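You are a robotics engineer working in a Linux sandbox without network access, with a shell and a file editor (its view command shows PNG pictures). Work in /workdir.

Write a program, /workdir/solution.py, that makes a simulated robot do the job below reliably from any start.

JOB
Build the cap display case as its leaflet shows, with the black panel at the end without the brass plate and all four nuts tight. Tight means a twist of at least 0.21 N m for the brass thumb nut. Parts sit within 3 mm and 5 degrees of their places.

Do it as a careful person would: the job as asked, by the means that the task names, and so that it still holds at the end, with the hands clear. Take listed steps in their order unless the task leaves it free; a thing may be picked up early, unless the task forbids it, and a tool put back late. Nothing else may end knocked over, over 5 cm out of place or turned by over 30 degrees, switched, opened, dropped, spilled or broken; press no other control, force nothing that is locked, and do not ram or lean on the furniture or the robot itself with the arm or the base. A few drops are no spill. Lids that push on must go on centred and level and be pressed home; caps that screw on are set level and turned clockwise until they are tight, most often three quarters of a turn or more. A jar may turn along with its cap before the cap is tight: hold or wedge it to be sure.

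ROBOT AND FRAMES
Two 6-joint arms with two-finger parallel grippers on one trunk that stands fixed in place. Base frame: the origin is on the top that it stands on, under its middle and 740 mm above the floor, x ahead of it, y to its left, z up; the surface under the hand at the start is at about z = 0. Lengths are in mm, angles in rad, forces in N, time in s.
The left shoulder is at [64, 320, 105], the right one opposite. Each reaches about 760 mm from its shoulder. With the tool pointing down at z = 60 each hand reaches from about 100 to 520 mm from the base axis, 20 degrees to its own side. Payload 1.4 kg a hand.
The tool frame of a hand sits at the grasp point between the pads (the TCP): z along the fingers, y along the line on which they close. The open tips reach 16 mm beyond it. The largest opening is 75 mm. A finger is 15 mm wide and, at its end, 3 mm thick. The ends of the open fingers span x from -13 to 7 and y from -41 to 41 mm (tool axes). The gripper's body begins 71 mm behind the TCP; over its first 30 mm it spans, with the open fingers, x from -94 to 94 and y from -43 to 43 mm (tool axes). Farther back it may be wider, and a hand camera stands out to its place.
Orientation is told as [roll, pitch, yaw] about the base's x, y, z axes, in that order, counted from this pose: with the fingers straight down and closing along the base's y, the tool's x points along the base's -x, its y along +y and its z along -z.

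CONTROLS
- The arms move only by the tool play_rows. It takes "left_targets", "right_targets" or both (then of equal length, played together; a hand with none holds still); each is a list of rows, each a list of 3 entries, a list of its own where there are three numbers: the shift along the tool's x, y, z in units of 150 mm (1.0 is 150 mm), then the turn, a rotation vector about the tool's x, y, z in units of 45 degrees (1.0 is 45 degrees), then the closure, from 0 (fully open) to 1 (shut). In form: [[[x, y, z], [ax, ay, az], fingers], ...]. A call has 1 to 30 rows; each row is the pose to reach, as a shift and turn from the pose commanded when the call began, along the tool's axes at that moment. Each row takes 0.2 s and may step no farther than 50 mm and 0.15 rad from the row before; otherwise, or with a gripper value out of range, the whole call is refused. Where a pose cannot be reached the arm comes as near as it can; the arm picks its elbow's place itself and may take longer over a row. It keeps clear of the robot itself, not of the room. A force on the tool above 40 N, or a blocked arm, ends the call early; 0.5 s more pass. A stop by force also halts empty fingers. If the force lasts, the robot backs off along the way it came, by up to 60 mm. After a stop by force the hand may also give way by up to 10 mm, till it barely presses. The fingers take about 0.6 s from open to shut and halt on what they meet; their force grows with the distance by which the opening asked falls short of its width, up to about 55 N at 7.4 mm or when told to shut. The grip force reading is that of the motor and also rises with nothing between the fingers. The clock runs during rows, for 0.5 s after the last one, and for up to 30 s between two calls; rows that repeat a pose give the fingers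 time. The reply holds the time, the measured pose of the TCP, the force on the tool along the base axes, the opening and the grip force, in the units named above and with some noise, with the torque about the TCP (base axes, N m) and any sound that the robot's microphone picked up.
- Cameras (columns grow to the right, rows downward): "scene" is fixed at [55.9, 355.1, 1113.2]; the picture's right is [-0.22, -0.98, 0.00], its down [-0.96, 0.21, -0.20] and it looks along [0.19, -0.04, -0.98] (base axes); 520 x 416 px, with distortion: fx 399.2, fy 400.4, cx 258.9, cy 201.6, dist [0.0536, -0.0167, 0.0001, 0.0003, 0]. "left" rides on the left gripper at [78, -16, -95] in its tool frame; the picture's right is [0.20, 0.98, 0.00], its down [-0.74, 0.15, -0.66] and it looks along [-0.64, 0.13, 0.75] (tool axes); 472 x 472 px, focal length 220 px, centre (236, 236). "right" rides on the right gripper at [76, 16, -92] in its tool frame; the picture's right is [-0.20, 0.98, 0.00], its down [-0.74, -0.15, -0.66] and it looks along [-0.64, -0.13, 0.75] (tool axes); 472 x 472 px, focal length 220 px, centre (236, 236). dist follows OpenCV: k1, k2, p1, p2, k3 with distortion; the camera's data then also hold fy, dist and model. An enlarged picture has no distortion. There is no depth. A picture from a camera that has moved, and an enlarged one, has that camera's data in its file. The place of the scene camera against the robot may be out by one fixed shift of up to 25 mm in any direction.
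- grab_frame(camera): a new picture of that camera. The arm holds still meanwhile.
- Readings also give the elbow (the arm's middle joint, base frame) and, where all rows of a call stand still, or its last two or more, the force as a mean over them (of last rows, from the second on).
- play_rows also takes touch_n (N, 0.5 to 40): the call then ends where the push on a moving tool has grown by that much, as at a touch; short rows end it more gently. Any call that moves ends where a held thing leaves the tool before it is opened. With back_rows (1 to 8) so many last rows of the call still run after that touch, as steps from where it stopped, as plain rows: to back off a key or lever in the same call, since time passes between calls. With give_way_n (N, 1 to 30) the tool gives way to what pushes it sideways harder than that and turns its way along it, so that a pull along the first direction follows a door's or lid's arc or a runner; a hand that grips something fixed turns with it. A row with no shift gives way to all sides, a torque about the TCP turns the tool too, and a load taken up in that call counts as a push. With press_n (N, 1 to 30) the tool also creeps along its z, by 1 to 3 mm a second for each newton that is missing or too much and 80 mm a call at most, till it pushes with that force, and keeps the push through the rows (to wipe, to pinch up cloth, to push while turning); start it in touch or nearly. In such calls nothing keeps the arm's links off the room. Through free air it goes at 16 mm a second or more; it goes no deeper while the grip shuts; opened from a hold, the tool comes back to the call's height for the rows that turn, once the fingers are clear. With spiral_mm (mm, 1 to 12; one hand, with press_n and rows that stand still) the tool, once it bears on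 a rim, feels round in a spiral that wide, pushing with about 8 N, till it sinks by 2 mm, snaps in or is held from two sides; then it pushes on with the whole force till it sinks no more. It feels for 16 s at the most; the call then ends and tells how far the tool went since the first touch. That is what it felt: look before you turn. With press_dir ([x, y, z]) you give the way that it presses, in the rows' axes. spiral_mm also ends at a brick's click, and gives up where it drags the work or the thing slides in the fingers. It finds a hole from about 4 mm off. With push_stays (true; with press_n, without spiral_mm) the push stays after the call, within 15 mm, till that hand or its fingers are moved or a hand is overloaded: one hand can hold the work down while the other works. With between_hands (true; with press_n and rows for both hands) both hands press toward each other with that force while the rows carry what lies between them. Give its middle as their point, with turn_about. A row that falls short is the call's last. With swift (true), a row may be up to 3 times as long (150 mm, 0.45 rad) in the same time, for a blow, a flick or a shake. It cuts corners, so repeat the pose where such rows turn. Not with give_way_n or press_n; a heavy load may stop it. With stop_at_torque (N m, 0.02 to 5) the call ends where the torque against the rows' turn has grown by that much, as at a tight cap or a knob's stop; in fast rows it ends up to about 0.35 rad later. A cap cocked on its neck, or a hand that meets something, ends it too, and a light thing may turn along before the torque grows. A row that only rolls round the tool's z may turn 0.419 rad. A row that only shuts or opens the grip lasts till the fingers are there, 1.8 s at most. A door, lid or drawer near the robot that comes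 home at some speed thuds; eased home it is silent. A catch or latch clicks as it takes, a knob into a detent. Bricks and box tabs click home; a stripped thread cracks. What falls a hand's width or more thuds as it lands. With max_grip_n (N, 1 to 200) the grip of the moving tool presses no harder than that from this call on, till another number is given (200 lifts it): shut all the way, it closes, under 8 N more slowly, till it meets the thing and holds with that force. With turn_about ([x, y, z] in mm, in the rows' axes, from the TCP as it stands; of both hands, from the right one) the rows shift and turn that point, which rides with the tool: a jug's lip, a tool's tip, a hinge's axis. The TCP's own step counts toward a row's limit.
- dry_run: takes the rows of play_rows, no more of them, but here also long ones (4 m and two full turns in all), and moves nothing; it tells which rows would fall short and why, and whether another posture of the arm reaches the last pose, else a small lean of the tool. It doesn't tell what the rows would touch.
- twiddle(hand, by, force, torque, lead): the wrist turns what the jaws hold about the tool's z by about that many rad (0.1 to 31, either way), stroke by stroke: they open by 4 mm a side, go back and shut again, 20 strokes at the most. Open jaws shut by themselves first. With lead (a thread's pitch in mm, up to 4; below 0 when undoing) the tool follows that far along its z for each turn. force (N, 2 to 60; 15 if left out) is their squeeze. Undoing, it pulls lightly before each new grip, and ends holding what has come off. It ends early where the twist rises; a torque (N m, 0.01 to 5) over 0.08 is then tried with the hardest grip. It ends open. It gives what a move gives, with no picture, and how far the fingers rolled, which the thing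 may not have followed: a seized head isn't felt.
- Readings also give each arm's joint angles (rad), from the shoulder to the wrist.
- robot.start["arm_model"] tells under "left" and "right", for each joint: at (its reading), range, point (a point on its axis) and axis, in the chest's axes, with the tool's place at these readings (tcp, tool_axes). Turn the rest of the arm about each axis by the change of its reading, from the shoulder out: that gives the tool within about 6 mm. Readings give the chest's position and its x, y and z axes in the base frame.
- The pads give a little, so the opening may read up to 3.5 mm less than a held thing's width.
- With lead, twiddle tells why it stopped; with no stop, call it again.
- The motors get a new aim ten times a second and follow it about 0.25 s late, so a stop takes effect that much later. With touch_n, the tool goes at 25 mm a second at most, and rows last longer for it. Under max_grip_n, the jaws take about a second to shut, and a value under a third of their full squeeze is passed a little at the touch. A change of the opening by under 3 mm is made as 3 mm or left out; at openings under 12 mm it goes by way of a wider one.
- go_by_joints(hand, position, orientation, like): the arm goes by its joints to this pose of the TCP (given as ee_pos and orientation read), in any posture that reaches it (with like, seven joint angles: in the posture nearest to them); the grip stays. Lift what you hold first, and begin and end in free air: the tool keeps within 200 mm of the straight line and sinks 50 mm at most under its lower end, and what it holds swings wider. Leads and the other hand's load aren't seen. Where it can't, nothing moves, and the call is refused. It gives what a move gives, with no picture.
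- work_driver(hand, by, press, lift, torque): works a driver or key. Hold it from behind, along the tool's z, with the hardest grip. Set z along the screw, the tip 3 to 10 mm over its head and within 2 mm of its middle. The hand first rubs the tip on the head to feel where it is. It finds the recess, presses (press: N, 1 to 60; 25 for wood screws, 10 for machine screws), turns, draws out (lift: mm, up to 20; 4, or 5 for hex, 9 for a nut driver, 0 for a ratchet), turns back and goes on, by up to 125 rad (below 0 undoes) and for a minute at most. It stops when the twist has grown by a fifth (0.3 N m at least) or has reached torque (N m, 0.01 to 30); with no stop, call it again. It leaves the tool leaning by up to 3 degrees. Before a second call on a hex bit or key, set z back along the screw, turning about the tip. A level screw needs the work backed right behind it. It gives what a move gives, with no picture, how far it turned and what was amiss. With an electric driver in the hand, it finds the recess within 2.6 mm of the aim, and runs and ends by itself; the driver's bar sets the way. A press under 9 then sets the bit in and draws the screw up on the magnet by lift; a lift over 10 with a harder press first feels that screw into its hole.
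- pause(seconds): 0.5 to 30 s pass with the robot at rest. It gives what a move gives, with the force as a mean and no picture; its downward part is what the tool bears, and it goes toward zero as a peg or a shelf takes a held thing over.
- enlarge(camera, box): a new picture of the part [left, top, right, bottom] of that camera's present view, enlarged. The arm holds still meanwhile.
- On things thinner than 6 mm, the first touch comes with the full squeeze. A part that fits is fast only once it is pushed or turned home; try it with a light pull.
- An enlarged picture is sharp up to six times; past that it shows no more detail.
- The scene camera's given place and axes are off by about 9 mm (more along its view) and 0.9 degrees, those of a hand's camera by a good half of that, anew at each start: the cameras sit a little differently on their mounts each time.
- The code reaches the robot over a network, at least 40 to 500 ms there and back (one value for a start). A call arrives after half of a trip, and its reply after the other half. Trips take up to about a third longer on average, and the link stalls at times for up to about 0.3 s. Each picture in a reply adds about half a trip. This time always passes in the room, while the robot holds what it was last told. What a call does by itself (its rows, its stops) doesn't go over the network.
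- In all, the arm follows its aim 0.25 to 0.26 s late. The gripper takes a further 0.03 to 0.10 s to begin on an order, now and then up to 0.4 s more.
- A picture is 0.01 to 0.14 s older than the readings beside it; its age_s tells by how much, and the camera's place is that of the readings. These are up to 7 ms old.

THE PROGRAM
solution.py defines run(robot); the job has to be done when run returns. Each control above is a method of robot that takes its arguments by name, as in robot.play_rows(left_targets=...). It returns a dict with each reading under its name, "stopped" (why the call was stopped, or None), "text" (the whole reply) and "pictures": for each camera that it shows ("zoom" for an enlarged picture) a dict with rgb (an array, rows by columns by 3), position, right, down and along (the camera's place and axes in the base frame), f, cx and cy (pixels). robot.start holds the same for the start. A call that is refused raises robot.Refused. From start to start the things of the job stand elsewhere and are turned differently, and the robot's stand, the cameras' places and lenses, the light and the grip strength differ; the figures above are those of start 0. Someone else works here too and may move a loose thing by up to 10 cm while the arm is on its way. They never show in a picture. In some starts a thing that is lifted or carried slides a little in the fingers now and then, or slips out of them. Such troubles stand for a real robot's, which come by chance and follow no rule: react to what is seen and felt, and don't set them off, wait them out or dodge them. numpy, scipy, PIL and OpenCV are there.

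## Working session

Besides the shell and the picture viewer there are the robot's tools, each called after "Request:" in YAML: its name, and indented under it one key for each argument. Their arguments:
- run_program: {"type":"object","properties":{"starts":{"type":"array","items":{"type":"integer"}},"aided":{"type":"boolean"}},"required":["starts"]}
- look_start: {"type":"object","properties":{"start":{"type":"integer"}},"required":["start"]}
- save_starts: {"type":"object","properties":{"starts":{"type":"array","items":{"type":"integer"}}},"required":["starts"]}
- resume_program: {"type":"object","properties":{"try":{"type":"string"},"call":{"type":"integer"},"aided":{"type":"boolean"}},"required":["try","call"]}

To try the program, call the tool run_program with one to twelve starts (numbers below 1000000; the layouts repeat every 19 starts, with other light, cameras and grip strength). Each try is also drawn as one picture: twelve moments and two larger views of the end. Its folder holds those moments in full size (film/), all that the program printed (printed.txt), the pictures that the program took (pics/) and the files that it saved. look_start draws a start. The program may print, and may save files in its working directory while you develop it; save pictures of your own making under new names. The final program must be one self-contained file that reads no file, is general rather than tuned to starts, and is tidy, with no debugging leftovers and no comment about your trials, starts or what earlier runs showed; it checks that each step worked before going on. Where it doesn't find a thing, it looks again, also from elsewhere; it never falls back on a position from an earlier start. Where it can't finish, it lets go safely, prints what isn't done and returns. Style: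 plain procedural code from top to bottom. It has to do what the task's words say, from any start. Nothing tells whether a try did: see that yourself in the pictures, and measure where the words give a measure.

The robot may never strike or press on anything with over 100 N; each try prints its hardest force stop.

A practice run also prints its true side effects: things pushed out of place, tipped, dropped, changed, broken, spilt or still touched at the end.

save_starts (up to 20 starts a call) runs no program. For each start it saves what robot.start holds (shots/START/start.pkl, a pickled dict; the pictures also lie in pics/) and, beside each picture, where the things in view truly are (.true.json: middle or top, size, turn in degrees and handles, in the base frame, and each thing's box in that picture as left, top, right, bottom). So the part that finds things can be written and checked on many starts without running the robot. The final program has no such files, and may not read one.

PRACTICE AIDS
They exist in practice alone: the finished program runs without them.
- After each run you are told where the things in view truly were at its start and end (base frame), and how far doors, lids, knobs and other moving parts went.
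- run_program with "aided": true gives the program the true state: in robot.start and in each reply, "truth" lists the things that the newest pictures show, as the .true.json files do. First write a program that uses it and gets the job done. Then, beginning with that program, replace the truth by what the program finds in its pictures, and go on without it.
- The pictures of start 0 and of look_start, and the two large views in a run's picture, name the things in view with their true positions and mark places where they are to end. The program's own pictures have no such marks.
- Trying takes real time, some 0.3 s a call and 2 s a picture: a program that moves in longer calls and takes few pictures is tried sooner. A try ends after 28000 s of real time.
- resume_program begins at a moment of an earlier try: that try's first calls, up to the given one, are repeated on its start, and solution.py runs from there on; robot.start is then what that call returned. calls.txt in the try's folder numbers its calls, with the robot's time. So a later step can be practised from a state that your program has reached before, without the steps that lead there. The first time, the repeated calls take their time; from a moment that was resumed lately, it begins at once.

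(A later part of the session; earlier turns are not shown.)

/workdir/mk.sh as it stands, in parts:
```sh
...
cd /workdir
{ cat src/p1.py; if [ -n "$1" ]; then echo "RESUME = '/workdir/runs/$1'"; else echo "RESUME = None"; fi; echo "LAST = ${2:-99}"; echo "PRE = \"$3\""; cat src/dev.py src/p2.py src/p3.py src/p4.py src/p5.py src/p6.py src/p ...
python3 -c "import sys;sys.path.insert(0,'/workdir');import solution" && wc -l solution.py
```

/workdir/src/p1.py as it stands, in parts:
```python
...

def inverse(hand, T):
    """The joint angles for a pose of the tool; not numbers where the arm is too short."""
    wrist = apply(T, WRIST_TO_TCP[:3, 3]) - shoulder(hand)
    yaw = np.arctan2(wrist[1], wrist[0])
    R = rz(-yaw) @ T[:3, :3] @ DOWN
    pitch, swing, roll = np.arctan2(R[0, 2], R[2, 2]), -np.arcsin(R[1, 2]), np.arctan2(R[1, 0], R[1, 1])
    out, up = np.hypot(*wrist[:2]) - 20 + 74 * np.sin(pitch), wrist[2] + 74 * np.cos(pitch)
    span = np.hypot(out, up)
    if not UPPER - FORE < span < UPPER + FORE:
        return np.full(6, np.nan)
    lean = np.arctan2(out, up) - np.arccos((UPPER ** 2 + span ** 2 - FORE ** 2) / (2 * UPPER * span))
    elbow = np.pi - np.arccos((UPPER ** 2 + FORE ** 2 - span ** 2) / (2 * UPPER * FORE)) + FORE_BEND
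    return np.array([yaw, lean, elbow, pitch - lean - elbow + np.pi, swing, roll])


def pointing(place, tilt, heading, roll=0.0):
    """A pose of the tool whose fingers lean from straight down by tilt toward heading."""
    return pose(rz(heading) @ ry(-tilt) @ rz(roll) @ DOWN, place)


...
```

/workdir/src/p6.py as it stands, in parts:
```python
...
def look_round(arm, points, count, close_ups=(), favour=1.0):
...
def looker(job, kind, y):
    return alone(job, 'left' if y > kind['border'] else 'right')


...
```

```bash
cd /workdir; sed -n 1580,2060p solution.py
```

```text
# ---------------------------------------------------------------- screwing


def best_stroke(arm, seat, tops):
    """The tilt, and the first and last heading, with which the hand swings farthest round a rod."""
    headings = np.arctan2(*(seat[:3, 3] - shoulder(arm['hand']))[1::-1]) + np.arange(55, -56, -5) * DEG
    strokes = []
    for tilt in np.arange(15, 41, 5) * DEG:
        easy = [ease(arm, seat @ nut_grasp(tilt, heading), tops, 20) > 0.06 for heading in headings]
        labels, count = ndimage.label(easy)
        strokes += [(tilt, *headings[labels == k + 1][[0, -1]]) for k in range(count)]
    if not strokes:
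        raise Trouble('the rod is out of reach')
    return max(strokes, key=lambda stroke: stroke[1] - stroke[2] - 0.6 * stroke[0])


def swing(arm, nut_place, tilt, start, end, push=0.0):
    """Swings the hand round the nut's axis from one heading to another."""
    headings = np.linspace(start, end, int(abs(end - start) / 0.135) + 2)
    play(arm, [joints_for(arm, nut_place @ nut_grasp(tilt, heading)) for heading in [*headings[1:], end]], push)


def start_nut(job, arm, seat, tilt, heading, last):
    """Sets the held nut on the tip of its rod, turns it in under a light push and feels that the thread holds it."""
    seated, tips = bring_over(job, arm, seat, ROD_TOP - seat[2, 3], np.zeros((1, 3)))
    feed(arm, seated, tips, ROD_TOP - seat[2, 3], 2.2)
    level, places = up(height_over(arm, seated, tips)[0]) @ seated, []
    for side in 7, -7, 0:
        glide(arm, level @ shift(0, side, 0), 4, rest=1)
        places.append(apply(tool_now(arm), tips)[0])
    if norm(places[0] - places[1]) > 8:
        raise Trouble('the nut does not sit on its rod')
    swing(arm, up(THREAD_TURNS) @ seat, tilt, heading, last, give(arm, arm['q'], PADS, [0, 0, -4]))
    turned, height = tool_aim(arm), apply(tool_now(arm), tips)[0, 2]
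    glide(arm, up(9) @ turned, 4, rest=1)
    rise_by = apply(tool_now(arm), tips)[0, 2] - height
    if rise_by > 6.5:
        raise Trouble('the thread does not take the nut')
    glide(arm, turned, 4, rest=1)


def screw_down(arm, seat, turns, tilt, first, last):
    """Turns a nut down its rod, about so many turns: in whole strokes with a light grip, then bit by bit
    till the twist says that it is tight.  The hand begins at the last heading of a stroke."""
    while turns > -THREAD_TURNS - 1:
        place, near_end = up(max(turns, 0)) @ seat, turns < 0.9
        set_grip(arm, 38)
        swing(arm, place, tilt, last, first)
        trim(arm, 0.4)
        set_grip(arm, 0, 200 if near_end else 15)
        check_hold(arm, NUT)
        headings = np.linspace(first, last, int((first - last) / (7 * DEG)) + 2 if near_end else 2)
        for start, end in zip(headings, headings[1:]):
            turns -= (start - end) / (2 * np.pi)
            swing(arm, place, tilt, start, end)
            if near_end and arm['torque'][2] > 0.46:
                return
    raise Trouble('the nut does not get tight')


# ---------------------------------------------------------------- finding the parts

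PLINTH_AREA, LID_AREA = (220, 430, 60, 400, 0), (200, 460, -260, 160, 0)
POST_AREA, BLOCK_AREA = (20, 450, 400, 780, 0), (280, 680, 420, 800, 0)
PANEL_AREA, NUT_AREA = (180, 500, 300, 680, 0), (60, 660, -440, 140, 0)


def parts(job, kind, built=False):
    return [thing for thing in job['things'] if thing['kind'] is kind and thing['built'] == built]


def learn_errors(job, hand):
    """Finds the plinth and learns an arm's errors from pictures of it."""
    surveys = (survey(job, PLINTH, PLINTH_AREA, (0,), views) for views in (0, 8, 14))
    for guess in (T for shots in surveys if shots for T in likely_places(shots, PLINTH, PLINTH_AREA, (0,), 1)):
        arm, points = alone(job, hand), apply(guess, corners((-150, 0, 150), (-100, 0, 100), (PLINTH_TOP,)))
        shots = look_round(arm, points, 20, portions(PLINTH, guess))
        case = calibrate(arm, shots, guess)
        if case is not None:
            arm['lookouts'] = lookouts(arm)
            return case
    raise Trouble('the plinth is not to be seen clearly')


def plate_contrast(shots, spots):
    """How much yellower the middle of a row of spots is than its ends; None where not all of them show."""
    yellow, known = top_view(shots, NUT['tint'], spots.reshape(25, -1, 3))
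    return yellow[7:18].mean() - (yellow[:4].mean() + yellow[21:].mean()) / 2 if known.all() else None


def plate_end(arm, case):
    """Tells at which end of the plinth the brass plate is: -1 for the near one, 1 for the far one."""
    spots = apply(case, corners((-164.5,), np.linspace(-60, 60, 25), (11, 15, 19)))
    sights = np.array([inv(eye @ case)[:3, 3] for eye in arm['lookouts'][1]]) - [-164.5, 0, 15]
    facing, shots = np.maximum(-sights[:, 0], 0) / norm(sights), []
    for _ in range(4):
        shots += look_round(arm, spots, 3, favour=facing ** 3)
        contrasts = [plate_contrast(views, spots) for views in [shots] + [[shot] for shot in shots]]
        if any(contrast is not None and contrast > 0.08 for contrast in contrasts):
            return -1
    if plate_contrast(shots, spots) is None:
        raise Trouble("the plinth's end is not to be seen")
    return 1


def get_ready(job):
    """Learns the errors of both arms and of the scene camera, and where the plinth is."""
    left, right = job['left'], job['right']
    for arm in left, right:
        if 'lookouts' not in arm:
            play(arm, [arm['q'] - [0, 0.5 * part, 0, 0, 0, 0] for part in eased(8)])
            restart_command(arm)
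            arm['lookouts'] = lookouts(arm)
    case = job['case']['pose'] = learn_errors(job, 'left')
    job['plate'] = plate_end(left, case)
    shots = overview(job, PLINTH, near(case, 40), (0,))
    for guess in likely_places(shots, PLINTH, near(case, 70), (0,), 1):
        seen, agree, _ = fit(shots, PLINTH['shape'], guess, [0.015, 0.015, 0.05, 10, 10, 25], (14, 10, 7, 5, 3, 2))
        if agree > 0.3:
            job['scene camera'] = case @ inv(seen) @ job['scene camera']
    right['fault'][:6] = six_of(case @ inv(learn_errors(job, 'right')) @ nudge(right['fault'][:6]))
    right['lookouts'] = lookouts(right)


def find_case(job):
    """Looks where the plinth is now, and takes all that is on it to have moved along."""
    before = job['case']['pose']
    T = search(job, job['case']['kind'], 1, PLINTH_AREA, [before])[0]
    for thing in job['things']:
        if thing['built'] or (abs((inv(before) @ thing['pose'])[:2, 3]) < (164, 116)).all():
            thing['pose'] = flat(*T[:2, 3], yaw_of(T)) @ inv(before) @ thing['pose']


def find(job, kind, count, home, allowed=lambda T: True):
    """Finds those of so many parts that are not built in yet."""
    last, built = ([thing['pose'] for thing in parts(job, kind, state)] for state in (False, True))
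    found = search(job, kind, count - len(built), home, last, built, allowed)
    job['things'] = [thing for thing in job['things'] if thing['kind'] is not kind or thing['built']]
    job['things'] += [dict(kind=kind, pose=T, built=False) for T in found]


def find_posts(job):
    find(job, POST, 4, POST_AREA)


def find_block(job):
    find(job, BLOCK, 1, BLOCK_AREA)


def find_panels(job):
    """Finds the long panels first, and then the small ones in the other slots of the same rack."""
    find(job, LONG, 2, PANEL_AREA)
    longs = [panel['pose'] for panel in parts(job, LONG)]

    def fits(T):
        (x, _), gap = (inv(longs[0]) @ T)[:2, 3], min(abs((inv(long) @ T)[1, 3]) for long in longs)
        in_rack = gap > 20 and abs(x) < 20 and abs(wrap(yaw_of(T) - yaw_of(longs[0]), np.pi)) < 0.07
        return in_rack or T[2, 3] > PLINTH_TOP + PANEL_HEIGHT - 5
    for kind in SHORT, BLACK:
        find(job, kind, 1, near(longs[0], 140), fits)


def find_lid(job):
    find(job, LID, 1, LID_AREA)
    lid_moved(job)


def the_lid(job):
    return next(thing for thing in job['things'] if thing['kind'] is LID)


def ground_under(job, T):
    """The height of what a thing at T lies on: the lid, the plinth or the table."""
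    heights = [0.0]
    for thing, top in (the_lid(job), LID_THICK), (job['case'], PLINTH_TOP):
        x, y, z = (inv(thing['pose']) @ T)[:3, 3]
        if abs(x) < 164 and abs(y) < 116 and z > top - 12:
            heights.append(thing['pose'][2, 3] + top)
    return max(heights)


def find_nuts(job):
    find(job, NUT, 4, NUT_AREA, lambda T: norm((T - the_lid(job)['pose'])[:2, 3]) > 25)
    for nut in parts(job, NUT):
        if not fallen(nut):
            nut['pose'] = flat(*nut['pose'][:2, 3], yaw_of(nut['pose']), ground_under(job, nut['pose']))


def find_parts(job):
    for finder in find_posts, find_block, find_panels, find_lid, find_nuts:
        finder(job)
    tall = [apply(thing['pose'], thing['kind']['tops']) for thing in job['things'] if thing['pose'][2, 3] > 100]
    job['stands'] = np.vstack(tall) * [1, 1, 0] + [0, 0, 25]


# ---------------------------------------------------------------- setting up what has fallen over


def obstacles(job, thing):
    """The tops of the other things, with the flat ones and the stands in which the tall parts came."""
    flats = [apply(other['pose'], corners(np.linspace(-164, 164, 12), np.linspace(-116, 116, 9), (top,)))
             for other, top in ((job['case'], PLINTH_TOP), (the_lid(job), LID_THICK))]
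    return np.vstack([tops_but(job, thing), job['stands'], *flats])


def turn_up(job, thing):
    """Sets a fallen post or nut down on a free spot, turned as far toward upright as a hand can.
    A nut that lay upside down comes to stand on its edge first."""
    kind, tops, ground = thing['kind'], obstacles(job, thing), ground_under(job, thing['pose'])
    turns = {hand: choose_turn(job[hand], thing, ground, tops) for hand in (SIDE if kind is NUT else ['left'])}
    hand = max(turns, key=lambda hand: turns[hand][0])
    _, grasp, seat = turns[hand]
    if grasp is None:
        raise Trouble(f"the fallen {kind['name']} is out of reach")
    move_over(alone(job, hand), thing, grasp, seat, tops)
    x, y, _ = apply(seat, kind['box'].mean(0))
    thing['pose'] = flat(x, y, yaw_of(seat @ grasp @ pose(DOWN)), -kind['box'][:, 2].min())


def set_upright(job, kind, finder):
    """Turns up the parts of a kind that have fallen over, looking after each turn how they have come to rest."""
    for _ in range(10):
        thing = next(filter(fallen, parts(job, kind)), None)
        if thing is None:
            return
        turn_up(job, thing)
        finder(job)
    raise Trouble(f"the {kind['name']} does not stay upright")


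# ---------------------------------------------------------------- making room

WORK_PLACE, LID_PLACE = flat(310, 95, 15 * DEG), flat(356, -163, 9 * DEG)


def on_lid(lid_pose, nut):
    """Whether a nut lies on the lid, clear of its knob and its holes."""
    x, y, z = (inv(lid_pose) @ nut['pose'])[:3, 3]
    return abs(x) < 120 and abs(y) < 85 and z > -5 and np.hypot(x, y) > 55


def on_rod(job, nut, rod):
    x, y, z = (inv(job['case']['pose']) @ nut['pose'])[:3, 3]
    return np.hypot(x - rod[0], y - rod[1]) < 4.5 and z > POST_TOP - 5


def gather_nuts(job):
    """Lays the nuts on the lid, which will bring them within the left hand's reach."""
    set_upright(job, NUT, find_nuts)
    lid, nuts = the_lid(job)['pose'], parts(job, NUT)
    places = [lid @ shift(*spot) for spot in corners((-60, 60), (-48, 48), (LID_THICK,))]
    for nut in nuts:
        if not on_lid(lid, nut) and not any(on_rod(job, nut, rod) for rod in RODS):
            place = max(places, key=lambda T: min(min(norm((T - other['pose'])[:2, 3]), 60) for other in nuts))
            tops = tops_but(job, nut)
            choices = {hand: choose_grasp(job[hand], NUT, nut['pose'], place, tops, 60, 16) for hand in SIDE}
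            hand = max(choices, key=lambda hand: choices[hand][0])
            move_over(alone(job, hand), nut, *choices[hand][1:], tops)


def lid_moved(job):
    """Takes the nuts on the lid to have come along with it since this was last done."""
    now = the_lid(job)['pose']
    for nut in parts(job, NUT):
        if on_lid(job['lid pose'], nut):
            nut['pose'] = now @ inv(job['lid pose']) @ nut['pose']
    job['lid pose'] = now


def slide_lid(job):
    """Slides the lid, with the nuts on it, out of the plinth's way."""
    gather_nuts(job)
    arm, lid = alone(job, 'right'), the_lid(job)
    grasp = choose_grasp(arm, dict(LID, fold=1), lid['pose'], LID_PLACE, tops_but(job, lid), 40, 40)[1]
    grip_thing(arm, lid, grasp)
    haul(arm, pose(lid['pose'][:3, :3], LID_PLACE[:3, 3]) @ grasp)
    glide(arm, LID_PLACE @ grasp, 8, rest=1)
    let_go(arm, LID['opening'])
    T, _ = locate(arm, LID, LID_PLACE)
    lid['pose'] = LID_PLACE if T is None else T
    lid_moved(job)
    if T is None:
        raise Trouble('the lid is not where it was slid to')


def drag_plinth(job, handle, thickness, move):
    """Drags the plinth by its peg or a rod; handle is the point of it for the pads."""
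    arm, case = alone(job, 'left'), job['case']
    start, way, tops = apply(case['pose'], handle), np.arctan2(move[1], move[0]), tops_but(job, case)

    def grip_with(tilt, side):
        return pointing(start, tilt * DEG, way + side * DEG) @ shift(*-PADS)

    def worth(choice):
        eases = [ease(arm, shift(*part * move, 0) @ grip_with(*choice), tops, 50) for part in (0, 0.5, 1.1)]
        return min(*eases, 0.15) - choice[0] / 1000 - abs(abs(choice[1]) - 90) / 1000
    grip = grip_with(*max(itertools.product((0, 10, 20, 30), (-120, -90, -60, 60, 90, 120)), key=worth))
    grasp = inv(case['pose']) @ grip
    hover(arm, case, grasp, 36)
    close_in(arm, case['pose'] @ grasp)
    set_grip(arm, 0)
    if not holds(arm, thickness):
        raise Trouble('the plinth is not in the fingers')
    haul(arm, shift(*move, 0) @ grip)
    lever = (start - case['pose'][:3, 3])[:2]
    turn = (lever[0] * move[1] - lever[1] * move[0]) / (135 ** 2 + lever @ lever)
    case['pose'] = flat(*apply(tool_now(arm), PADS)[:2], yaw_of(case['pose']) + turn) @ shift(-handle[0], -handle[1], 0)
    let_go(arm, 36)
    find_case(job)


def move_plinth(job):
    """Brings the plinth to where the left hand reaches all four rods from above."""
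    pivot, rod = (80, 54, 0), (*RODS[2], 118)
    for tolerance in range(8, 16):
        case = job['case']['pose']
        off, turn = (apply(WORK_PLACE, pivot) - apply(case, pivot))[:2], wrap(yaw_of(WORK_PLACE) - yaw_of(case))
        if norm(apply(case, PLINTH['tops'])[:, :2] - apply(WORK_PLACE, PLINTH['tops'])[:, :2]).max() < tolerance:
            return
        rod_off = (apply(WORK_PLACE, rod) - apply(case, rod))[:2]
        if norm(off) > 6 + 60 * abs(turn) or norm(rod_off) < 6:
            drag_plinth(job, (-job['plate'] * PEG_OFFSET, 0, 35), 12.0, off)
        else:
            drag_plinth(job, rod, 5.5, rod_off)
    raise Trouble('the plinth does not come to a place where the arm reaches all of it')


# ---------------------------------------------------------------- building

WATCHING = {'left': pointing((320, 340, 260), 55 * DEG, -40 * DEG, -30 * DEG),
            'right': pointing((240, -170, 310), 55 * DEG, 70 * DEG)}


def build_in(job, hand, kind, seat, lift, entry, tips):
    """Puts a part at its seat on the plinth while the other hand's camera watches.
    One that is there already but not down is taken up again."""
    arm, seat, things = job[hand], job['case']['pose'] @ seat, parts(job, kind)
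    stand_by(job[OTHER[hand]], WATCHING[OTHER[hand]])

    def worth(thing):
        return choose_grasp(arm, kind, thing['pose'], seat, tops_but(job, thing), lift, entry + 8)[0]
    begun = [thing for thing in things if norm((thing['pose'] - seat)[:2, 3]) < 6]
    thing = max(begun or things, key=worth)
    if begun and -5 < thing['pose'][2, 3] - seat[2, 3] < entry - 50:
        set_again(job, arm, thing, seat, np.array(tips, float))
    else:
        carry(job, arm, thing, seat, lift, entry, np.array(tips, float))
    confirm(job, arm, thing)
    thing['built'] = True


def add_to_case(job, edges, place):
    """Makes a part's edges count as the case's from now on."""
    kind = job['case']['kind']
    job['case']['kind'] = dict(kind, shape=joined(kind['shape'], edges, place))


def put_block(job):
    build_in(job, 'left', BLOCK, flat(-job['plate'] * PEG_OFFSET, 0, 0, PLINTH_TOP), 40, 18, [(0, 0, 0)])


def put_post(job, rod):
    set_upright(job, POST, find_posts)
    build_in(job, 'left', POST, flat(*rod, 0, POST_TOP), 70, 142, [(0, 0, -POST_HEIGHT)])
    add_to_case(job, post_shape(2.0), (*rod, POST_TOP))


def put_panel(job, kind, seat):
    ends = corners((kind['box'][:, 0].min(), kind['box'][:, 0].max()), (0,), (-PANEL_HEIGHT,))
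    build_in(job, 'left', kind, up(PLINTH_TOP + PANEL_HEIGHT) @ seat, 130, 120, ends)


def put_end_panel(job, kind):
    end = job['plate'] * (-1 if kind is BLACK else 1)
    put_panel(job, kind, flat(146 * end, 0, np.pi / 2))


def put_lid(job):
    gather_nuts(job)
    lift = max(170 - the_lid(job)['pose'][2, 3], 30)
    build_in(job, 'right', LID, up(POST_TOP), lift, ROD_TOP - POST_TOP, [(*rod, 0) for rod in RODS])
    lid_moved(job)
    add_to_case(job, frame_shape(), (0, 0, POST_TOP))


def put_nut(job, rod):
    """Takes a nut from the lid, sets it on the rod and turns it tight.  One that is on the rod is turned on."""
    gather_nuts(job)
    arm, seat = alone(job, 'left'), flat(*apply(job['case']['pose'], (*rod, 0))[:2], 0, NUT_SEAT)
    nut = min(parts(job, NUT), key=lambda nut: norm((nut['pose'] - seat)[:3, 3]))
    tops = tops_but(job, nut)
    tilt, first, last = best_stroke(arm, seat, tops)
    heading = (2 * first + last) / 3
    grasp = nut_grasp(tilt, heading)
    if on_rod(job, nut, rod):
        turns = 0.8
        set_grip(arm, NUT['opening'])
        go_to(arm, up(30) @ seat @ nut_grasp(tilt, last))
        close_in(arm, up(turns) @ seat @ nut_grasp(tilt, last))
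    else:
        turns = THREAD_TURNS - (heading - last) / (2 * np.pi)
        places = [flat(*nut['pose'][:2, 3], turn, NUT_SEAT) for turn in np.linspace(-1.5, 1.5, 21)]
        nut['pose'] = max(places, key=lambda T: ease_of_taking(arm, NUT, T @ grasp, tops, 40) - abs(yaw_of(T)) / 50)
        take(arm, nut, grasp)
        keep_trying(arm, lambda: start_nut(job, arm, seat, tilt, heading, last))
    nut['pose'], arm['thing'] = seat, None
    screw_down(arm, seat, turns, tilt, first, last)
    let_go(arm, NUT['opening'])
    confirm(job, arm, nut)
    nut['built'] = True


# ---------------------------------------------------------------- the job


def plan():
    """The steps in their order: what each does, its function and arguments, and how its parts are found again."""
    steps = [('finding the plinth', get_ready, (), ()), ('finding the parts', find_parts, (), ()),
             ('gathering the nuts', gather_nuts, (), (find_lid, find_nuts)),
             ('sliding the lid aside', slide_lid, (), (find_lid, find_nuts)),
             ('setting the plinth ready', move_plinth, (), (find_case,)),
             ('the cap block', put_block, (), (find_case, move_plinth, find_block))]
    steps += [(f'post {n}', put_post, (RODS[k],), (find_case, find_posts)) for n, k in enumerate((0, 3, 1, 2), 1)]
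    steps += [(f"the {kind['name']}", put_end_panel, (kind,), (find_case, find_panels)) for kind in (SHORT, BLACK)]
    steps += [('long panel 1', put_panel, (LONG, flat(0, -98)), (find_case, find_panels)),
              ('long panel 2', put_panel, (LONG, flat(0, 98)), (find_case, find_panels)),
              ('the lid', put_lid, (), (find_case, find_lid, find_nuts)),
              ('finding the closed case', find_case, (), ())]
    return steps + [(f'nut {n}', put_nut, (rod,), (find_case, find_nuts)) for n, rod in enumerate(RODS, 1)]


def failures(robot):
    """The ways in which a step may fail; a fit to pictures that show nothing of use ends in a ValueError."""
    return Trouble, robot.Refused, ValueError


def clear_hands(job):
    """Puts down what the hands hold and takes them out of the way."""
    for arm in job['left'], job['right']:
        for tries in range(4):
            try:
                arm['thing'] = arm['thing'] if tries < 2 else None
                put_down(arm)
                park(arm)
                break
            except failures(arm['robot']):
                continue


def attempt(job, step, arguments, finders):
    """Does a step, looking anew after each failure.  Gives what went wrong in the end, or None."""
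    problem = None
    for _ in range(7):
        job['left']['whim'] = job['right']['whim'] = 0.5 if problem else 0.0
        try:
            for finder in finders if problem else ():
                finder(job)
            step(job, *arguments)
            return None
        except failures(job['left']['robot']) as trouble:
            problem = str(trouble)
            clear_hands(job)
    return problem


def run(robot):
    case, scene = dict(kind=PLINTH, pose=None, built=True), robot.start['pictures']['scene']
    job = {'left': new_arm(robot, 'left'), 'right': new_arm(robot, 'right'), 'case': case, 'things': [case],
           'scene picture': scene, 'scene camera': camera_pose(scene)}
    steps = plan()
    for k, (_, step, arguments, finders) in enumerate(steps):
        problem = attempt(job, step, arguments, finders)
        if problem:
            print(f"Not done: {', '.join(name for name, *_ in steps[k:])}; {problem}.")
            break
    else:
        print('The case is built and its four nuts are tight.')
    clear_hands(job)
```

```bash
cd /workdir; grep -n "shots = look_round(looker" -A3 src/p6.py; python3 - <<'E'
import re
s=open('src/p1.py').read()
a=s.index('def inverse'); b=s.index('def pointing')
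t=s[a:b].replace('out, up =','out, high =').replace('np.hypot(out, up)','np.hypot(out, high)').replace('np.arctan2(out, up)','np.arctan2(out, high)')
open('src/p1.py','w').write(s[:a]+t+s[b:])
s=open('src/p6.py').read()
s2=re.sub(r"    shots = look_round\(looker\(job, kind, np.mean\(area\[2:4\]\)\), spots, views\)\n(    (keep|log)\(.*\n)*    return shots\n","    return look_round(looker(job, kind, np.mean(area[2:4])), spots, views)\n",s)
print(s2!=s)
open('src/p6.py','w').write(s2)
E
cp solution.py tmp/prev_clean.py; python3 mkfinal.py solution.py; diff tmp/prev_clean.py solution.py; python3 -c "import solution"; rm -rf src_old7; cp -r src src_old7; cp solution.py tmp/clean7.py
```

```text
107:    shots = look_round(looker(job, kind, np.mean(area[2:4])), spots, views)
108-    keep('survey_' + kind['name'].split()[0], shots, area=area, levels=levels)
109-    return shots
110-
True
unused top: []
2058 lines
122,123c122,123
<     out, up = np.hypot(*wrist[:2]) - 20 + 74 * np.sin(pitch), wrist[2] + 74 * np.cos(pitch)
<     span = np.hypot(out, up)
---
>     out, high = np.hypot(*wrist[:2]) - 20 + 74 * np.sin(pitch), wrist[2] + 74 * np.cos(pitch)
>     span = np.hypot(out, high)
126c126
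<     lean = np.arctan2(out, up) - np.arccos((UPPER ** 2 + span ** 2 - FORE ** 2) / (2 * UPPER * span))
---
>     lean = np.arctan2(out, high) - np.arccos((UPPER ** 2 + span ** 2 - FORE ** 2) / (2 * UPPER * span))
1021,1022c1021
<     shots = look_round(looker(job, kind, np.mean(area[2:4])), spots, views)
<     return shots
---
>     return look_round(looker(job, kind, np.mean(area[2:4])), spots, views)
```

Request:
run_program:
  starts: [91,92,93,94,95,96,97,98,99,100,101,102]
  aided: false

```text
start 91: the simulator could not run this start; take another

start 92: the program ran to its end; ended at 3865 s after 2130 calls; force stops 0; side effects: none; picture: runs/044_start92/film.png
truly, at the start (base frame, mm): case plinth middle [323.0, 199.0, 79.0], turned -91.0 degrees; slotted post middle [239.0, 603.0, 76.0], turned -93.0 degrees; slotted post middle [302.0, 600.0, 76.0], turned -93.0 degrees; slotted post middle [235.0, 539.0, 76.0], turned -93.0 degrees; slotted post middle [299.0, 536.0, 76.0], turned -93.0 degrees; short panel middle [263.0, 358.0, 68.0], turned 7.0 degrees; back panel middle [258.0, 396.0, 68.0], turned 7.0 degrees; long panel middle [254.0, 434.0, 68.0], turned 7.0 degrees; long panel middle [249.0, 471.0, 68.0], turned 7.0 degrees; cap block middle [451.0, 587.0, 41.0], turned 2.0 degrees; case lid middle [355.0, -55.0, 14.0], turned -90.0 degrees; brass thumb nut middle [345.0, -209.0, 7.0], turned 128.0 degrees; brass thumb nut middle [428.0, -348.0, 7.0], turned -103.0 degrees; brass thumb nut middle [570.0, -93.0, 7.0], turned 77.0 degrees; brass thumb nut middle [416.0, -284.0, 7.0], turned -95.0 degrees; post holder middle [269.0, 570.0, 14.0], turned -93.0 degrees
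truly, at the end (base frame, mm): case plinth middle [315.0, 99.0, 79.0], turned -75.0 degrees; slotted post middle [150.0, 157.0, 80.0], turned -166.0 degrees; slotted post middle [433.0, 231.0, 80.0], turned -75.0 degrees; slotted post middle [482.0, 41.0, 80.0], turned -166.0 degrees; slotted post middle [199.0, -33.0, 80.0], turned -166.0 degrees; short panel middle [175.0, 63.0, 84.0], turned -75.0 degrees; back panel middle [457.0, 136.0, 84.0], turned -75.0 degrees; long panel middle [340.0, 4.0, 84.0], turned 15.0 degrees; long panel middle [291.0, 193.0, 84.0], turned 15.0 degrees; cap block middle [350.0, 108.0, 65.0], turned -168.0 degrees; case lid middle [317.0, 98.0, 158.0], turned -75.0 degrees; brass thumb nut middle [482.0, 41.0, 154.0], turned 139.0 degrees; brass thumb nut middle [150.0, 157.0, 154.0], turned -133.0 degrees; brass thumb nut middle [432.0, 231.0, 154.0], turned 71.0 degrees; brass thumb nut middle [199.0, -32.0, 154.0], turned -121.0 degrees; thimble middle [235.0, -425.0, 11.0], turned -90.0 degrees
The case is built and its four nuts are tight.

start 93: the simulator could not run this start; take another

start 94: the program ran to its end; ended at 7660 s after 4167 calls; force stops 0; side effects: none; picture: runs/044_start94/film.png
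truly, at the start (base frame, mm): case plinth middle [326.0, 264.0, 79.0], turned -88.0 degrees; slotted post middle [156.0, 693.0, 76.0], turned -112.0 degrees; slotted post middle [215.0, 669.0, 76.0], turned -112.0 degrees; slotted post middle [132.0, 633.0, 76.0], turned -109.0 degrees; slotted post middle [192.0, 610.0, 76.0], turned -112.0 degrees; short panel middle [343.0, 418.0, 68.0], turned -1.0 degrees; back panel middle [343.0, 456.0, 68.0], turned -1.0 degrees; long panel middle [344.0, 494.0, 68.0], turned -1.0 degrees; long panel middle [344.0, 532.0, 68.0], turned -1.0 degrees; cap block middle [601.0, 604.0, 41.0], turned 22.0 degrees; case lid middle [308.0, -4.0, 14.0], turned -91.0 degrees; brass thumb nut middle [360.0, -249.0, 7.0], turned 117.0 degrees; brass thumb nut middle [275.0, -202.0, 7.0], turned 5.0 degrees; brass thumb nut middle [374.0, -305.0, 7.0], turned -91.0 degrees; brass thumb nut middle [386.0, -181.0, 7.0], turned -45.0 degrees; button tin middle [388.0, -375.0, 13.0], turned -90.0 degrees
truly, at the end (base frame, mm): case plinth middle [321.0, 91.0, 79.0], turned -77.0 degrees; slotted post middle [441.0, 219.0, 80.0], turned -167.0 degrees; slotted post middle [201.0, -37.0, 80.0], turned 102.0 degrees; slotted post middle [486.0, 29.0, 80.0], turned -166.0 degrees; slotted post middle [156.0, 153.0, 80.0], turned 104.0 degrees; short panel middle [179.0, 59.0, 84.0], turned -77.0 degrees; back panel middle [463.0, 124.0, 84.0], turned -76.0 degrees; long panel middle [343.0, -4.0, 84.0], turned 13.0 degrees; long panel middle [290.0, 251.0, 15.0], turned 16.0 degrees; cap block middle [356.0, 99.0, 65.0], turned 34.0 degrees; case lid middle [367.0, -169.0, 14.0], turned -82.0 degrees; brass thumb nut middle [302.0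, -131.0, 10.0], turned 121.0 degrees; brass thumb nut middle [313.0, -226.0, 10.0], turned 8.0 degrees; brass thumb nut middle [422.0, -115.0, 10.0], turned -84.0 degrees; brass thumb nut middle [432.0, -209.0, 10.0], turned -37.0 degrees; cotton reel middle [295.0, -450.0, 21.0], turned 90.0 degrees
Not done: long panel 2, the lid, finding the closed case, nut 1, nut 2, nut 3, nut 4; the long panel is not to be seen.

start 95: the simulator could not run this start; take another

start 96: the program ran to its end; ended at 4768 s after 2296 calls; force stops 0; side effects: none; picture: runs/044_start96/film.png
truly, at the start (base frame, mm): case plinth middle [328.0, 215.0, 79.0], turned -89.0 degrees; slotted post middle [221.0, 636.0, 76.0], turned -111.0 degrees; slotted post middle [281.0, 613.0, 76.0], turned -111.0 degrees; slotted post middle [198.0, 576.0, 76.0], turned -111.0 degrees; slotted post middle [258.0, 553.0, 76.0], turned -111.0 degrees; short panel middle [338.0, 368.0, 68.0], turned -5.0 degrees; back panel middle [341.0, 406.0, 68.0], turned -5.0 degrees; long panel middle [344.0, 444.0, 68.0], turned -5.0 degrees; long panel middle [348.0, 482.0, 68.0], turned -5.0 degrees; cap block middle [436.0, 589.0, 41.0], turned -87.0 degrees; case lid middle [340.0, -69.0, 14.0], turned -87.0 degrees; brass thumb nut middle [125.0, -197.0, 7.0], turned -10.0 degrees; brass thumb nut middle [178.0, -245.0, 7.0], turned 161.0 degrees; brass thumb nut middle [446.0, -306.0, 7.0], turned 87.0 degrees; brass thumb nut middle [497.0, -305.0, 7.0], turned 12.0 degrees; button tin middle [388.0, -425.0, 13.0], turned -90.0 degrees
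truly, at the end (base frame, mm): case plinth middle [304.0, 98.0, 79.0], turned -76.0 degrees; slotted post middle [423.0, 229.0, 80.0], turned -165.0 degrees; slotted post middle [187.0, -33.0, 80.0], turned 104.0 degrees; slotted post middle [470.0, 38.0, 80.0], turned 104.0 degrees; slotted post middle [139.0, 158.0, 80.0], turned -166.0 degrees; short panel middle [163.0, 63.0, 84.0], turned -76.0 degrees; back panel middle [447.0, 134.0, 84.0], turned -76.0 degrees; long panel middle [329.0, 2.0, 84.0], turned 14.0 degrees; long panel middle [280.0, 193.0, 84.0], turned 14.0 degrees; cap block middle [338.0, 106.0, 65.0], turned -130.0 degrees; case lid middle [304.0, 97.0, 158.0], turned -76.0 degrees; brass thumb nut middle [470.0, 39.0, 154.0], turned -40.0 degrees; brass thumb nut middle [422.0, 229.0, 154.0], turned 154.0 degrees; brass thumb nut middle [187.0, -33.0, 154.0], turned 14.0 degrees; brass thumb nut middle [139.0, 158.0, 154.0], turned 25.0 degrees; thimble middle [235.0, -425.0, 11.0], turned -90.0 degrees
The case is built and its four nuts are tight.

start 97: the program ran to its end; ended at 3790 s after 2301 calls; force stops 0; side effects: none; picture: runs/044_start97/film.png
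truly, at the start (base frame, mm): case plinth middle [336.0, 219.0, 79.0], turned -92.0 degrees; slotted post middle [102.0, 525.0, 76.0], turned -61.0 degrees; slotted post middle [158.0, 555.0, 76.0], turned -61.0 degrees; slotted post middle [133.0, 469.0, 76.0], turned -61.0 degrees; slotted post middle [189.0, 499.0, 76.0], turned -61.0 degrees; short panel middle [423.0, 380.0, 68.0], turned -2.0 degrees; back panel middle [423.0, 417.0, 68.0], turned -2.0 degrees; long panel middle [425.0, 455.0, 68.0], turned -2.0 degrees; long panel middle [426.0, 493.0, 68.0], turned -2.0 degrees; cap block middle [491.0, 610.0, 41.0], turned -180.0 degrees; case lid middle [280.0, -79.0, 14.0], turned 84.0 degrees; brass thumb nut middle [201.0, -282.0, 7.0], turned 46.0 degrees; brass thumb nut middle [321.0, -269.0, 7.0], turned 44.0 degrees; brass thumb nut middle [384.0, -329.0, 7.0], turned -127.0 degrees; brass thumb nut middle [491.0, -252.0, 7.0], turned 0.0 degrees; post holder middle [145.0, 512.0, 14.0], turned -61.0 degrees
truly, at the end (base frame, mm): case plinth middle [315.0, 92.0, 79.0], turned -76.0 degrees; slotted post middle [480.0, 31.0, 80.0], turned -169.0 degrees; slotted post middle [151.0, 153.0, 80.0], turned -168.0 degrees; slotted post middle [196.0, -37.0, 80.0], turned -166.0 degrees; slotted post middle [434.0, 222.0, 80.0], turned -75.0 degrees; short panel middle [173.0, 59.0, 84.0], turned -77.0 degrees; back panel middle [457.0, 126.0, 84.0], turned -76.0 degrees; long panel middle [337.0, -3.0, 84.0], turned 14.0 degrees; long panel middle [293.0, 187.0, 84.0], turned 14.0 degrees; cap block middle [349.0, 100.0, 65.0], turned -165.0 degrees; case lid middle [316.0, 93.0, 158.0], turned 104.0 degrees; brass thumb nut middle [196.0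, -37.0, 154.0], turned 8.0 degrees; brass thumb nut middle [434.0, 222.0, 154.0], turned 174.0 degrees; brass thumb nut middle [151.0, 153.0, 154.0], turned 148.0 degrees; brass thumb nut middle [480.0, 31.0, 154.0], turned -15.0 degrees; thimble middle [235.0, -425.0, 11.0], turned -90.0 degrees
The case is built and its four nuts are tight.

start 98: the program ran to its end; ended at 3316 s after 2030 calls; force stops 0; side effects: none; picture: runs/044_start98/film.png
truly, at the start (base frame, mm): case plinth middle [332.0, 221.0, 79.0], turned -88.0 degrees; slotted post middle [143.0, 631.0, 76.0], turned -104.0 degrees; slotted post middle [205.0, 615.0, 76.0], turned -104.0 degrees; slotted post middle [128.0, 569.0, 76.0], turned -104.0 degrees; slotted post middle [190.0, 553.0, 76.0], turned -104.0 degrees; short panel middle [350.0, 376.0, 68.0], turned 3.0 degrees; back panel middle [348.0, 414.0, 68.0], turned 3.0 degrees; long panel middle [346.0, 452.0, 68.0], turned 3.0 degrees; long panel middle [344.0, 490.0, 68.0], turned 3.0 degrees; cap block middle [369.0, 616.0, 41.0], turned -65.0 degrees; case lid middle [336.0, -40.0, 14.0], turned -89.0 degrees; brass thumb nut middle [266.0, -344.0, 7.0], turned -29.0 degrees; brass thumb nut middle [247.0, -203.0, 7.0], turned 135.0 degrees; brass thumb nut middle [315.0, -238.0, 7.0], turned 91.0 degrees; brass thumb nut middle [564.0, -258.0, 7.0], turned -128.0 degrees; post holder middle [166.0, 592.0, 14.0], turned -104.0 degrees
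truly, at the end (base frame, mm): case plinth middle [309.0, 93.0, 79.0], turned -77.0 degrees; slotted post middle [429.0, 223.0, 80.0], turned -167.0 degrees; slotted post middle [190.0, -35.0, 80.0], turned 104.0 degrees; slotted post middle [474.0, 32.0, 80.0], turned 103.0 degrees; slotted post middle [145.0, 156.0, 80.0], turned 103.0 degrees; short panel middle [167.0, 61.0, 84.0], turned -77.0 degrees; back panel middle [451.0, 128.0, 84.0], turned -77.0 degrees; long panel middle [333.0, -2.0, 84.0], turned 13.0 degrees; long panel middle [287.0, 189.0, 84.0], turned 13.0 degrees; cap block middle [343.0, 102.0, 65.0], turned -175.0 degrees; case lid middle [309.0, 93.0, 158.0], turned -77.0 degrees; brass thumb nut middle [144.0, 155.0, 154.0], turned -69.0 degrees; brass thumb nut middle [429.0, 223.0, 154.0], turned 123.0 degrees; brass thumb nut middle [190.0, -36.0, 154.0], turned 63.0 degrees; brass thumb nut middle [474.0, 32.0, 154.0], turned -112.0 degrees; thimble middle [235.0, -425.0, 11.0], turned -90.0 degrees
The case is built and its four nuts are tight.

start 99: the program ran to its end; ended at 4853 s after 2440 calls; force stops 0; side effects: none; picture: runs/044_start99/film.png
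truly, at the start (base frame, mm): case plinth middle [313.0, 264.0, 79.0], turned -92.0 degrees; slotted post middle [176.0, 698.0, 76.0], turned -88.0 degrees; slotted post middle [240.0, 701.0, 76.0], turned -88.0 degrees; slotted post middle [178.0, 634.0, 76.0], turned -88.0 degrees; slotted post middle [242.0, 637.0, 76.0], turned -88.0 degrees; short panel middle [403.0, 432.0, 68.0], turned -3.0 degrees; back panel middle [407.0, 469.0, 68.0], turned -3.0 degrees; long panel middle [409.0, 508.0, 68.0], turned -3.0 degrees; long panel middle [411.0, 545.0, 68.0], turned -3.0 degrees; cap block middle [584.0, 654.0, 41.0], turned 173.0 degrees; case lid middle [316.0, -4.0, 14.0], turned -95.0 degrees; brass thumb nut middle [261.0, -182.0, 7.0], turned 7.0 degrees; brass thumb nut middle [413.0, -275.0, 7.0], turned 17.0 degrees; brass thumb nut middle [354.0, -166.0, 7.0], turned -147.0 degrees; brass thumb nut middle [506.0, -193.0, 7.0], turned 23.0 degrees; button tin middle [388.0, -375.0, 13.0], turned -90.0 degrees
truly, at the end (base frame, mm): case plinth middle [295.0, 91.0, 79.0], turned -76.0 degrees; slotted post middle [130.0, 150.0, 80.0], turned 103.0 degrees; slotted post middle [179.0, -41.0, 80.0], turned -166.0 degrees; slotted post middle [461.0, 32.0, 80.0], turned 105.0 degrees; slotted post middle [413.0, 222.0, 80.0], turned -76.0 degrees; short panel middle [155.0, 54.0, 84.0], turned -76.0 degrees; back panel middle [437.0, 128.0, 84.0], turned -76.0 degrees; long panel middle [320.0, -5.0, 84.0], turned 14.0 degrees; long panel middle [272.0, 186.0, 84.0], turned 14.0 degrees; cap block middle [330.0, 99.0, 65.0], turned 137.0 degrees; case lid middle [295.0, 90.0, 158.0], turned -76.0 degrees; brass thumb nut middle [179.0, -40.0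, 154.0], turned -37.0 degrees; brass thumb nut middle [461.0, 32.0, 154.0], turned 4.0 degrees; brass thumb nut middle [130.0, 150.0, 154.0], turned -129.0 degrees; brass thumb nut middle [413.0, 222.0, 154.0], turned 14.0 degrees; cotton reel middle [235.0, -450.0, 21.0], turned 90.0 degrees
The case is built and its four nuts are tight.

start 100: the program ran to its end; ended at 3636 s after 2084 calls; force stops 0; side effects: none; picture: runs/044_start100/film.png
truly, at the start (base frame, mm): case plinth middle [306.0, 211.0, 79.0], turned -93.0 degrees; slotted post middle [208.0, 630.0, 76.0], turned -102.0 degrees; slotted post middle [270.0, 617.0, 76.0], turned -102.0 degrees; slotted post middle [195.0, 567.0, 76.0], turned -102.0 degrees; slotted post middle [257.0, 554.0, 76.0], turned -102.0 degrees; short panel middle [347.0, 373.0, 68.0], turned 3.0 degrees; back panel middle [345.0, 411.0, 68.0], turned 3.0 degrees; long panel middle [343.0, 449.0, 68.0], turned 3.0 degrees; long panel middle [341.0, 487.0, 68.0], turned 3.0 degrees; cap block middle [596.0, 588.0, 41.0], turned -102.0 degrees; case lid middle [352.0, -44.0, 14.0], turned -90.0 degrees; brass thumb nut middle [319.0, -300.0, 7.0], turned 172.0 degrees; brass thumb nut middle [302.0, -245.0, 7.0], turned 147.0 degrees; brass thumb nut middle [451.0, -296.0, 7.0], turned -11.0 degrees; brass thumb nut middle [502.0, -217.0, 7.0], turned 62.0 degrees; button tin middle [388.0, -425.0, 13.0], turned -90.0 degrees
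truly, at the end (base frame, mm): case plinth middle [309.0, 98.0, 79.0], turned -76.0 degrees; slotted post middle [191.0, -33.0, 80.0], turned 103.0 degrees; slotted post middle [474.0, 39.0, 80.0], turned -165.0 degrees; slotted post middle [426.0, 229.0, 80.0], turned -166.0 degrees; slotted post middle [143.0, 157.0, 80.0], turned -167.0 degrees; short panel middle [167.0, 63.0, 84.0], turned -76.0 degrees; back panel middle [450.0, 135.0, 84.0], turned -76.0 degrees; long panel middle [332.0, 3.0, 84.0], turned 14.0 degrees; long panel middle [284.0, 194.0, 84.0], turned 14.0 degrees; cap block middle [343.0, 106.0, 65.0], turned -89.0 degrees; case lid middle [309.0, 98.0, 158.0], turned -76.0 degrees; brass thumb nut middle [143.0, 157.0, 154.0], turned 122.0 degrees; brass thumb nut middle [192.0, -33.0, 154.0], turned 104.0 degrees; brass thumb nut middle [475.0, 39.0, 154.0], turned 4.0 degrees; brass thumb nut middle [426.0, 229.0, 154.0], turned 63.0 degrees; thimble middle [235.0, -425.0, 11.0], turned -90.0 degrees
The case is built and its four nuts are tight.

start 101: the program ran to its end; ended at 3538 s after 2256 calls; force stops 0; side effects: none; picture: runs/044_start101/film.png
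truly, at the start (base frame, mm): case plinth middle [344.0, 209.0, 79.0], turned -90.0 degrees; slotted post middle [222.0, 646.0, 76.0], turned -118.0 degrees; slotted post middle [279.0, 616.0, 76.0], turned -118.0 degrees; slotted post middle [192.0, 589.0, 76.0], turned -118.0 degrees; slotted post middle [249.0, 560.0, 76.0], turned -118.0 degrees; short panel middle [299.0, 372.0, 68.0], turned -10.0 degrees; back panel middle [305.0, 409.0, 68.0], turned -10.0 degrees; long panel middle [312.0, 447.0, 68.0], turned -10.0 degrees; long panel middle [319.0, 484.0, 68.0], turned -10.0 degrees; cap block middle [582.0, 513.0, 41.0], turned 123.0 degrees; case lid middle [333.0, -84.0, 14.0], turned -100.0 degrees; brass thumb nut middle [262.0, -259.0, 7.0], turned -144.0 degrees; brass thumb nut middle [359.0, -260.0, 7.0], turned -90.0 degrees; brass thumb nut middle [370.0, -329.0, 7.0], turned 161.0 degrees; brass thumb nut middle [437.0, -272.0, 7.0], turned 115.0 degrees; button tin middle [388.0, -425.0, 13.0], turned -90.0 degrees
truly, at the end (base frame, mm): case plinth middle [312.0, 100.0, 79.0], turned -76.0 degrees; slotted post middle [194.0, -30.0, 80.0], turned 105.0 degrees; slotted post middle [431.0, 230.0, 80.0], turned -165.0 degrees; slotted post middle [479.0, 40.0, 80.0], turned 104.0 degrees; slotted post middle [148.0, 160.0, 80.0], turned 103.0 degrees; short panel middle [170.0, 65.0, 84.0], turned -76.0 degrees; back panel middle [455.0, 135.0, 84.0], turned -76.0 degrees; long panel middle [336.0, 4.0, 84.0], turned 14.0 degrees; long panel middle [290.0, 195.0, 84.0], turned 14.0 degrees; cap block middle [346.0, 109.0, 65.0], turned -11.0 degrees; case lid middle [314.0, 99.0, 158.0], turned -76.0 degrees; brass thumb nut middle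 [195.0, -30.0, 154.0], turned -179.0 degrees; brass thumb nut middle [148.0, 160.0, 154.0], turned -125.0 degrees; brass thumb nut middle [478.0, 40.0, 154.0], turned 175.0 degrees; brass thumb nut middle [431.0, 230.0, 154.0], turned 122.0 degrees; thimble middle [235.0, -425.0, 11.0], turned -90.0 degrees
The case is built and its four nuts are tight.

start 102: the program ran to its end; ended at 5352 s after 2705 calls; force stops 0; side effects: none; picture: runs/044_start102/film.png
truly, at the start (base frame, mm): case plinth middle [333.0, 198.0, 79.0], turned -91.0 degrees; slotted post middle [217.0, 629.0, 76.0], turned -71.0 degrees; slotted post middle [277.0, 650.0, 76.0], turned -71.0 degrees; slotted post middle [237.0, 569.0, 76.0], turned -71.0 degrees; slotted post middle [298.0, 590.0, 76.0], turned -71.0 degrees; short panel middle [285.0, 362.0, 68.0], turned 9.0 degrees; back panel middle [279.0, 399.0, 68.0], turned 9.0 degrees; long panel middle [274.0, 437.0, 68.0], turned 9.0 degrees; long panel middle [268.0, 474.0, 68.0], turned 9.0 degrees; cap block middle [551.0, 614.0, 41.0], turned 73.0 degrees; case lid middle [355.0, -55.0, 14.0], turned -90.0 degrees; brass thumb nut middle [127.0, -173.0, 7.0], turned -16.0 degrees; brass thumb nut middle [243.0, -233.0, 7.0], turned 14.0 degrees; brass thumb nut middle [341.0, -272.0, 7.0], turned 23.0 degrees; brass thumb nut middle [501.0, -227.0, 7.0], turned 118.0 degrees; button tin middle [388.0, -425.0, 13.0], turned -90.0 degrees
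truly, at the end (base frame, mm): case plinth middle [301.0, 89.0, 79.0], turned -77.0 degrees; slotted post middle [138.0, 152.0, 80.0], turned -168.0 degrees; slotted post middle [180.0, -40.0, 80.0], turned -168.0 degrees; slotted post middle [466.0, 25.0, 80.0], turned -167.0 degrees; slotted post middle [422.0, 217.0, 80.0], turned -77.0 degrees; short panel middle [159.0, 57.0, 84.0], turned -77.0 degrees; back panel middle [445.0, 122.0, 84.0], turned -77.0 degrees; long panel middle [323.0, -8.0, 84.0], turned 13.0 degrees; long panel middle [280.0, 184.0, 84.0], turned 13.0 degrees; cap block middle [335.0, 96.0, 65.0], turned 85.0 degrees; case lid middle [300.0, 87.0, 158.0], turned -77.0 degrees; brass thumb nut middle [422.0, 217.0, 154.0], turned 20.0 degrees; brass thumb nut middle [181.0, -39.0, 154.0], turned -29.0 degrees; brass thumb nut middle [137.0, 152.0, 154.0], turned -12.0 degrees; brass thumb nut middle [465.0, 25.0, 154.0], turned 131.0 degrees; thimble middle [235.0, -425.0, 11.0], turned -90.0 degrees
The case is built and its four nuts are tight.
```

View /workdir/runs/044_start94/film.png

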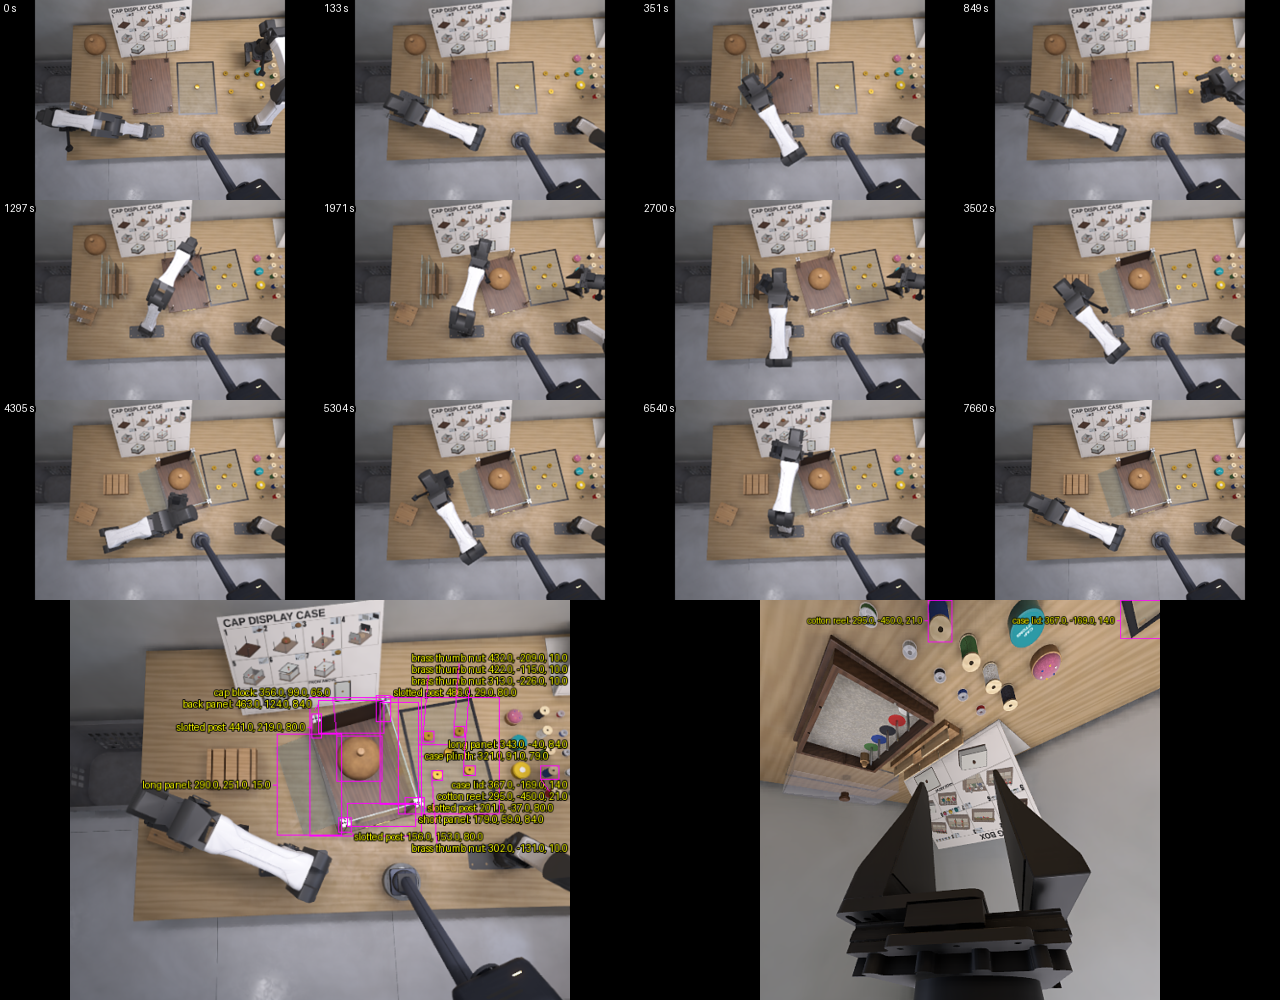

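```bash
cd /workdir; ls runs/044_start94; cat runs/044_start94/printed.txt; head -5 runs/044_start94/calls.txt; grep -n -i -E "stop|left the|thud|slip|sound|heard" runs/044_start94/calls.txt | head -30; ls runs/044_start94/pics | wc -l
```

```text
calls.txt
film
film.png
pics
printed.txt
solution.py
Not done: long panel 2, the lid, finding the closed case, nut 1, nut 2, nut 3, nut 4; the long panel is not to be seen.
1 2.3 s play_rows
2 3.2 s go_by_joints
3 8.8 s play_rows
4 9.8 s go_by_joints
5 16.3 s play_rows
4836
```

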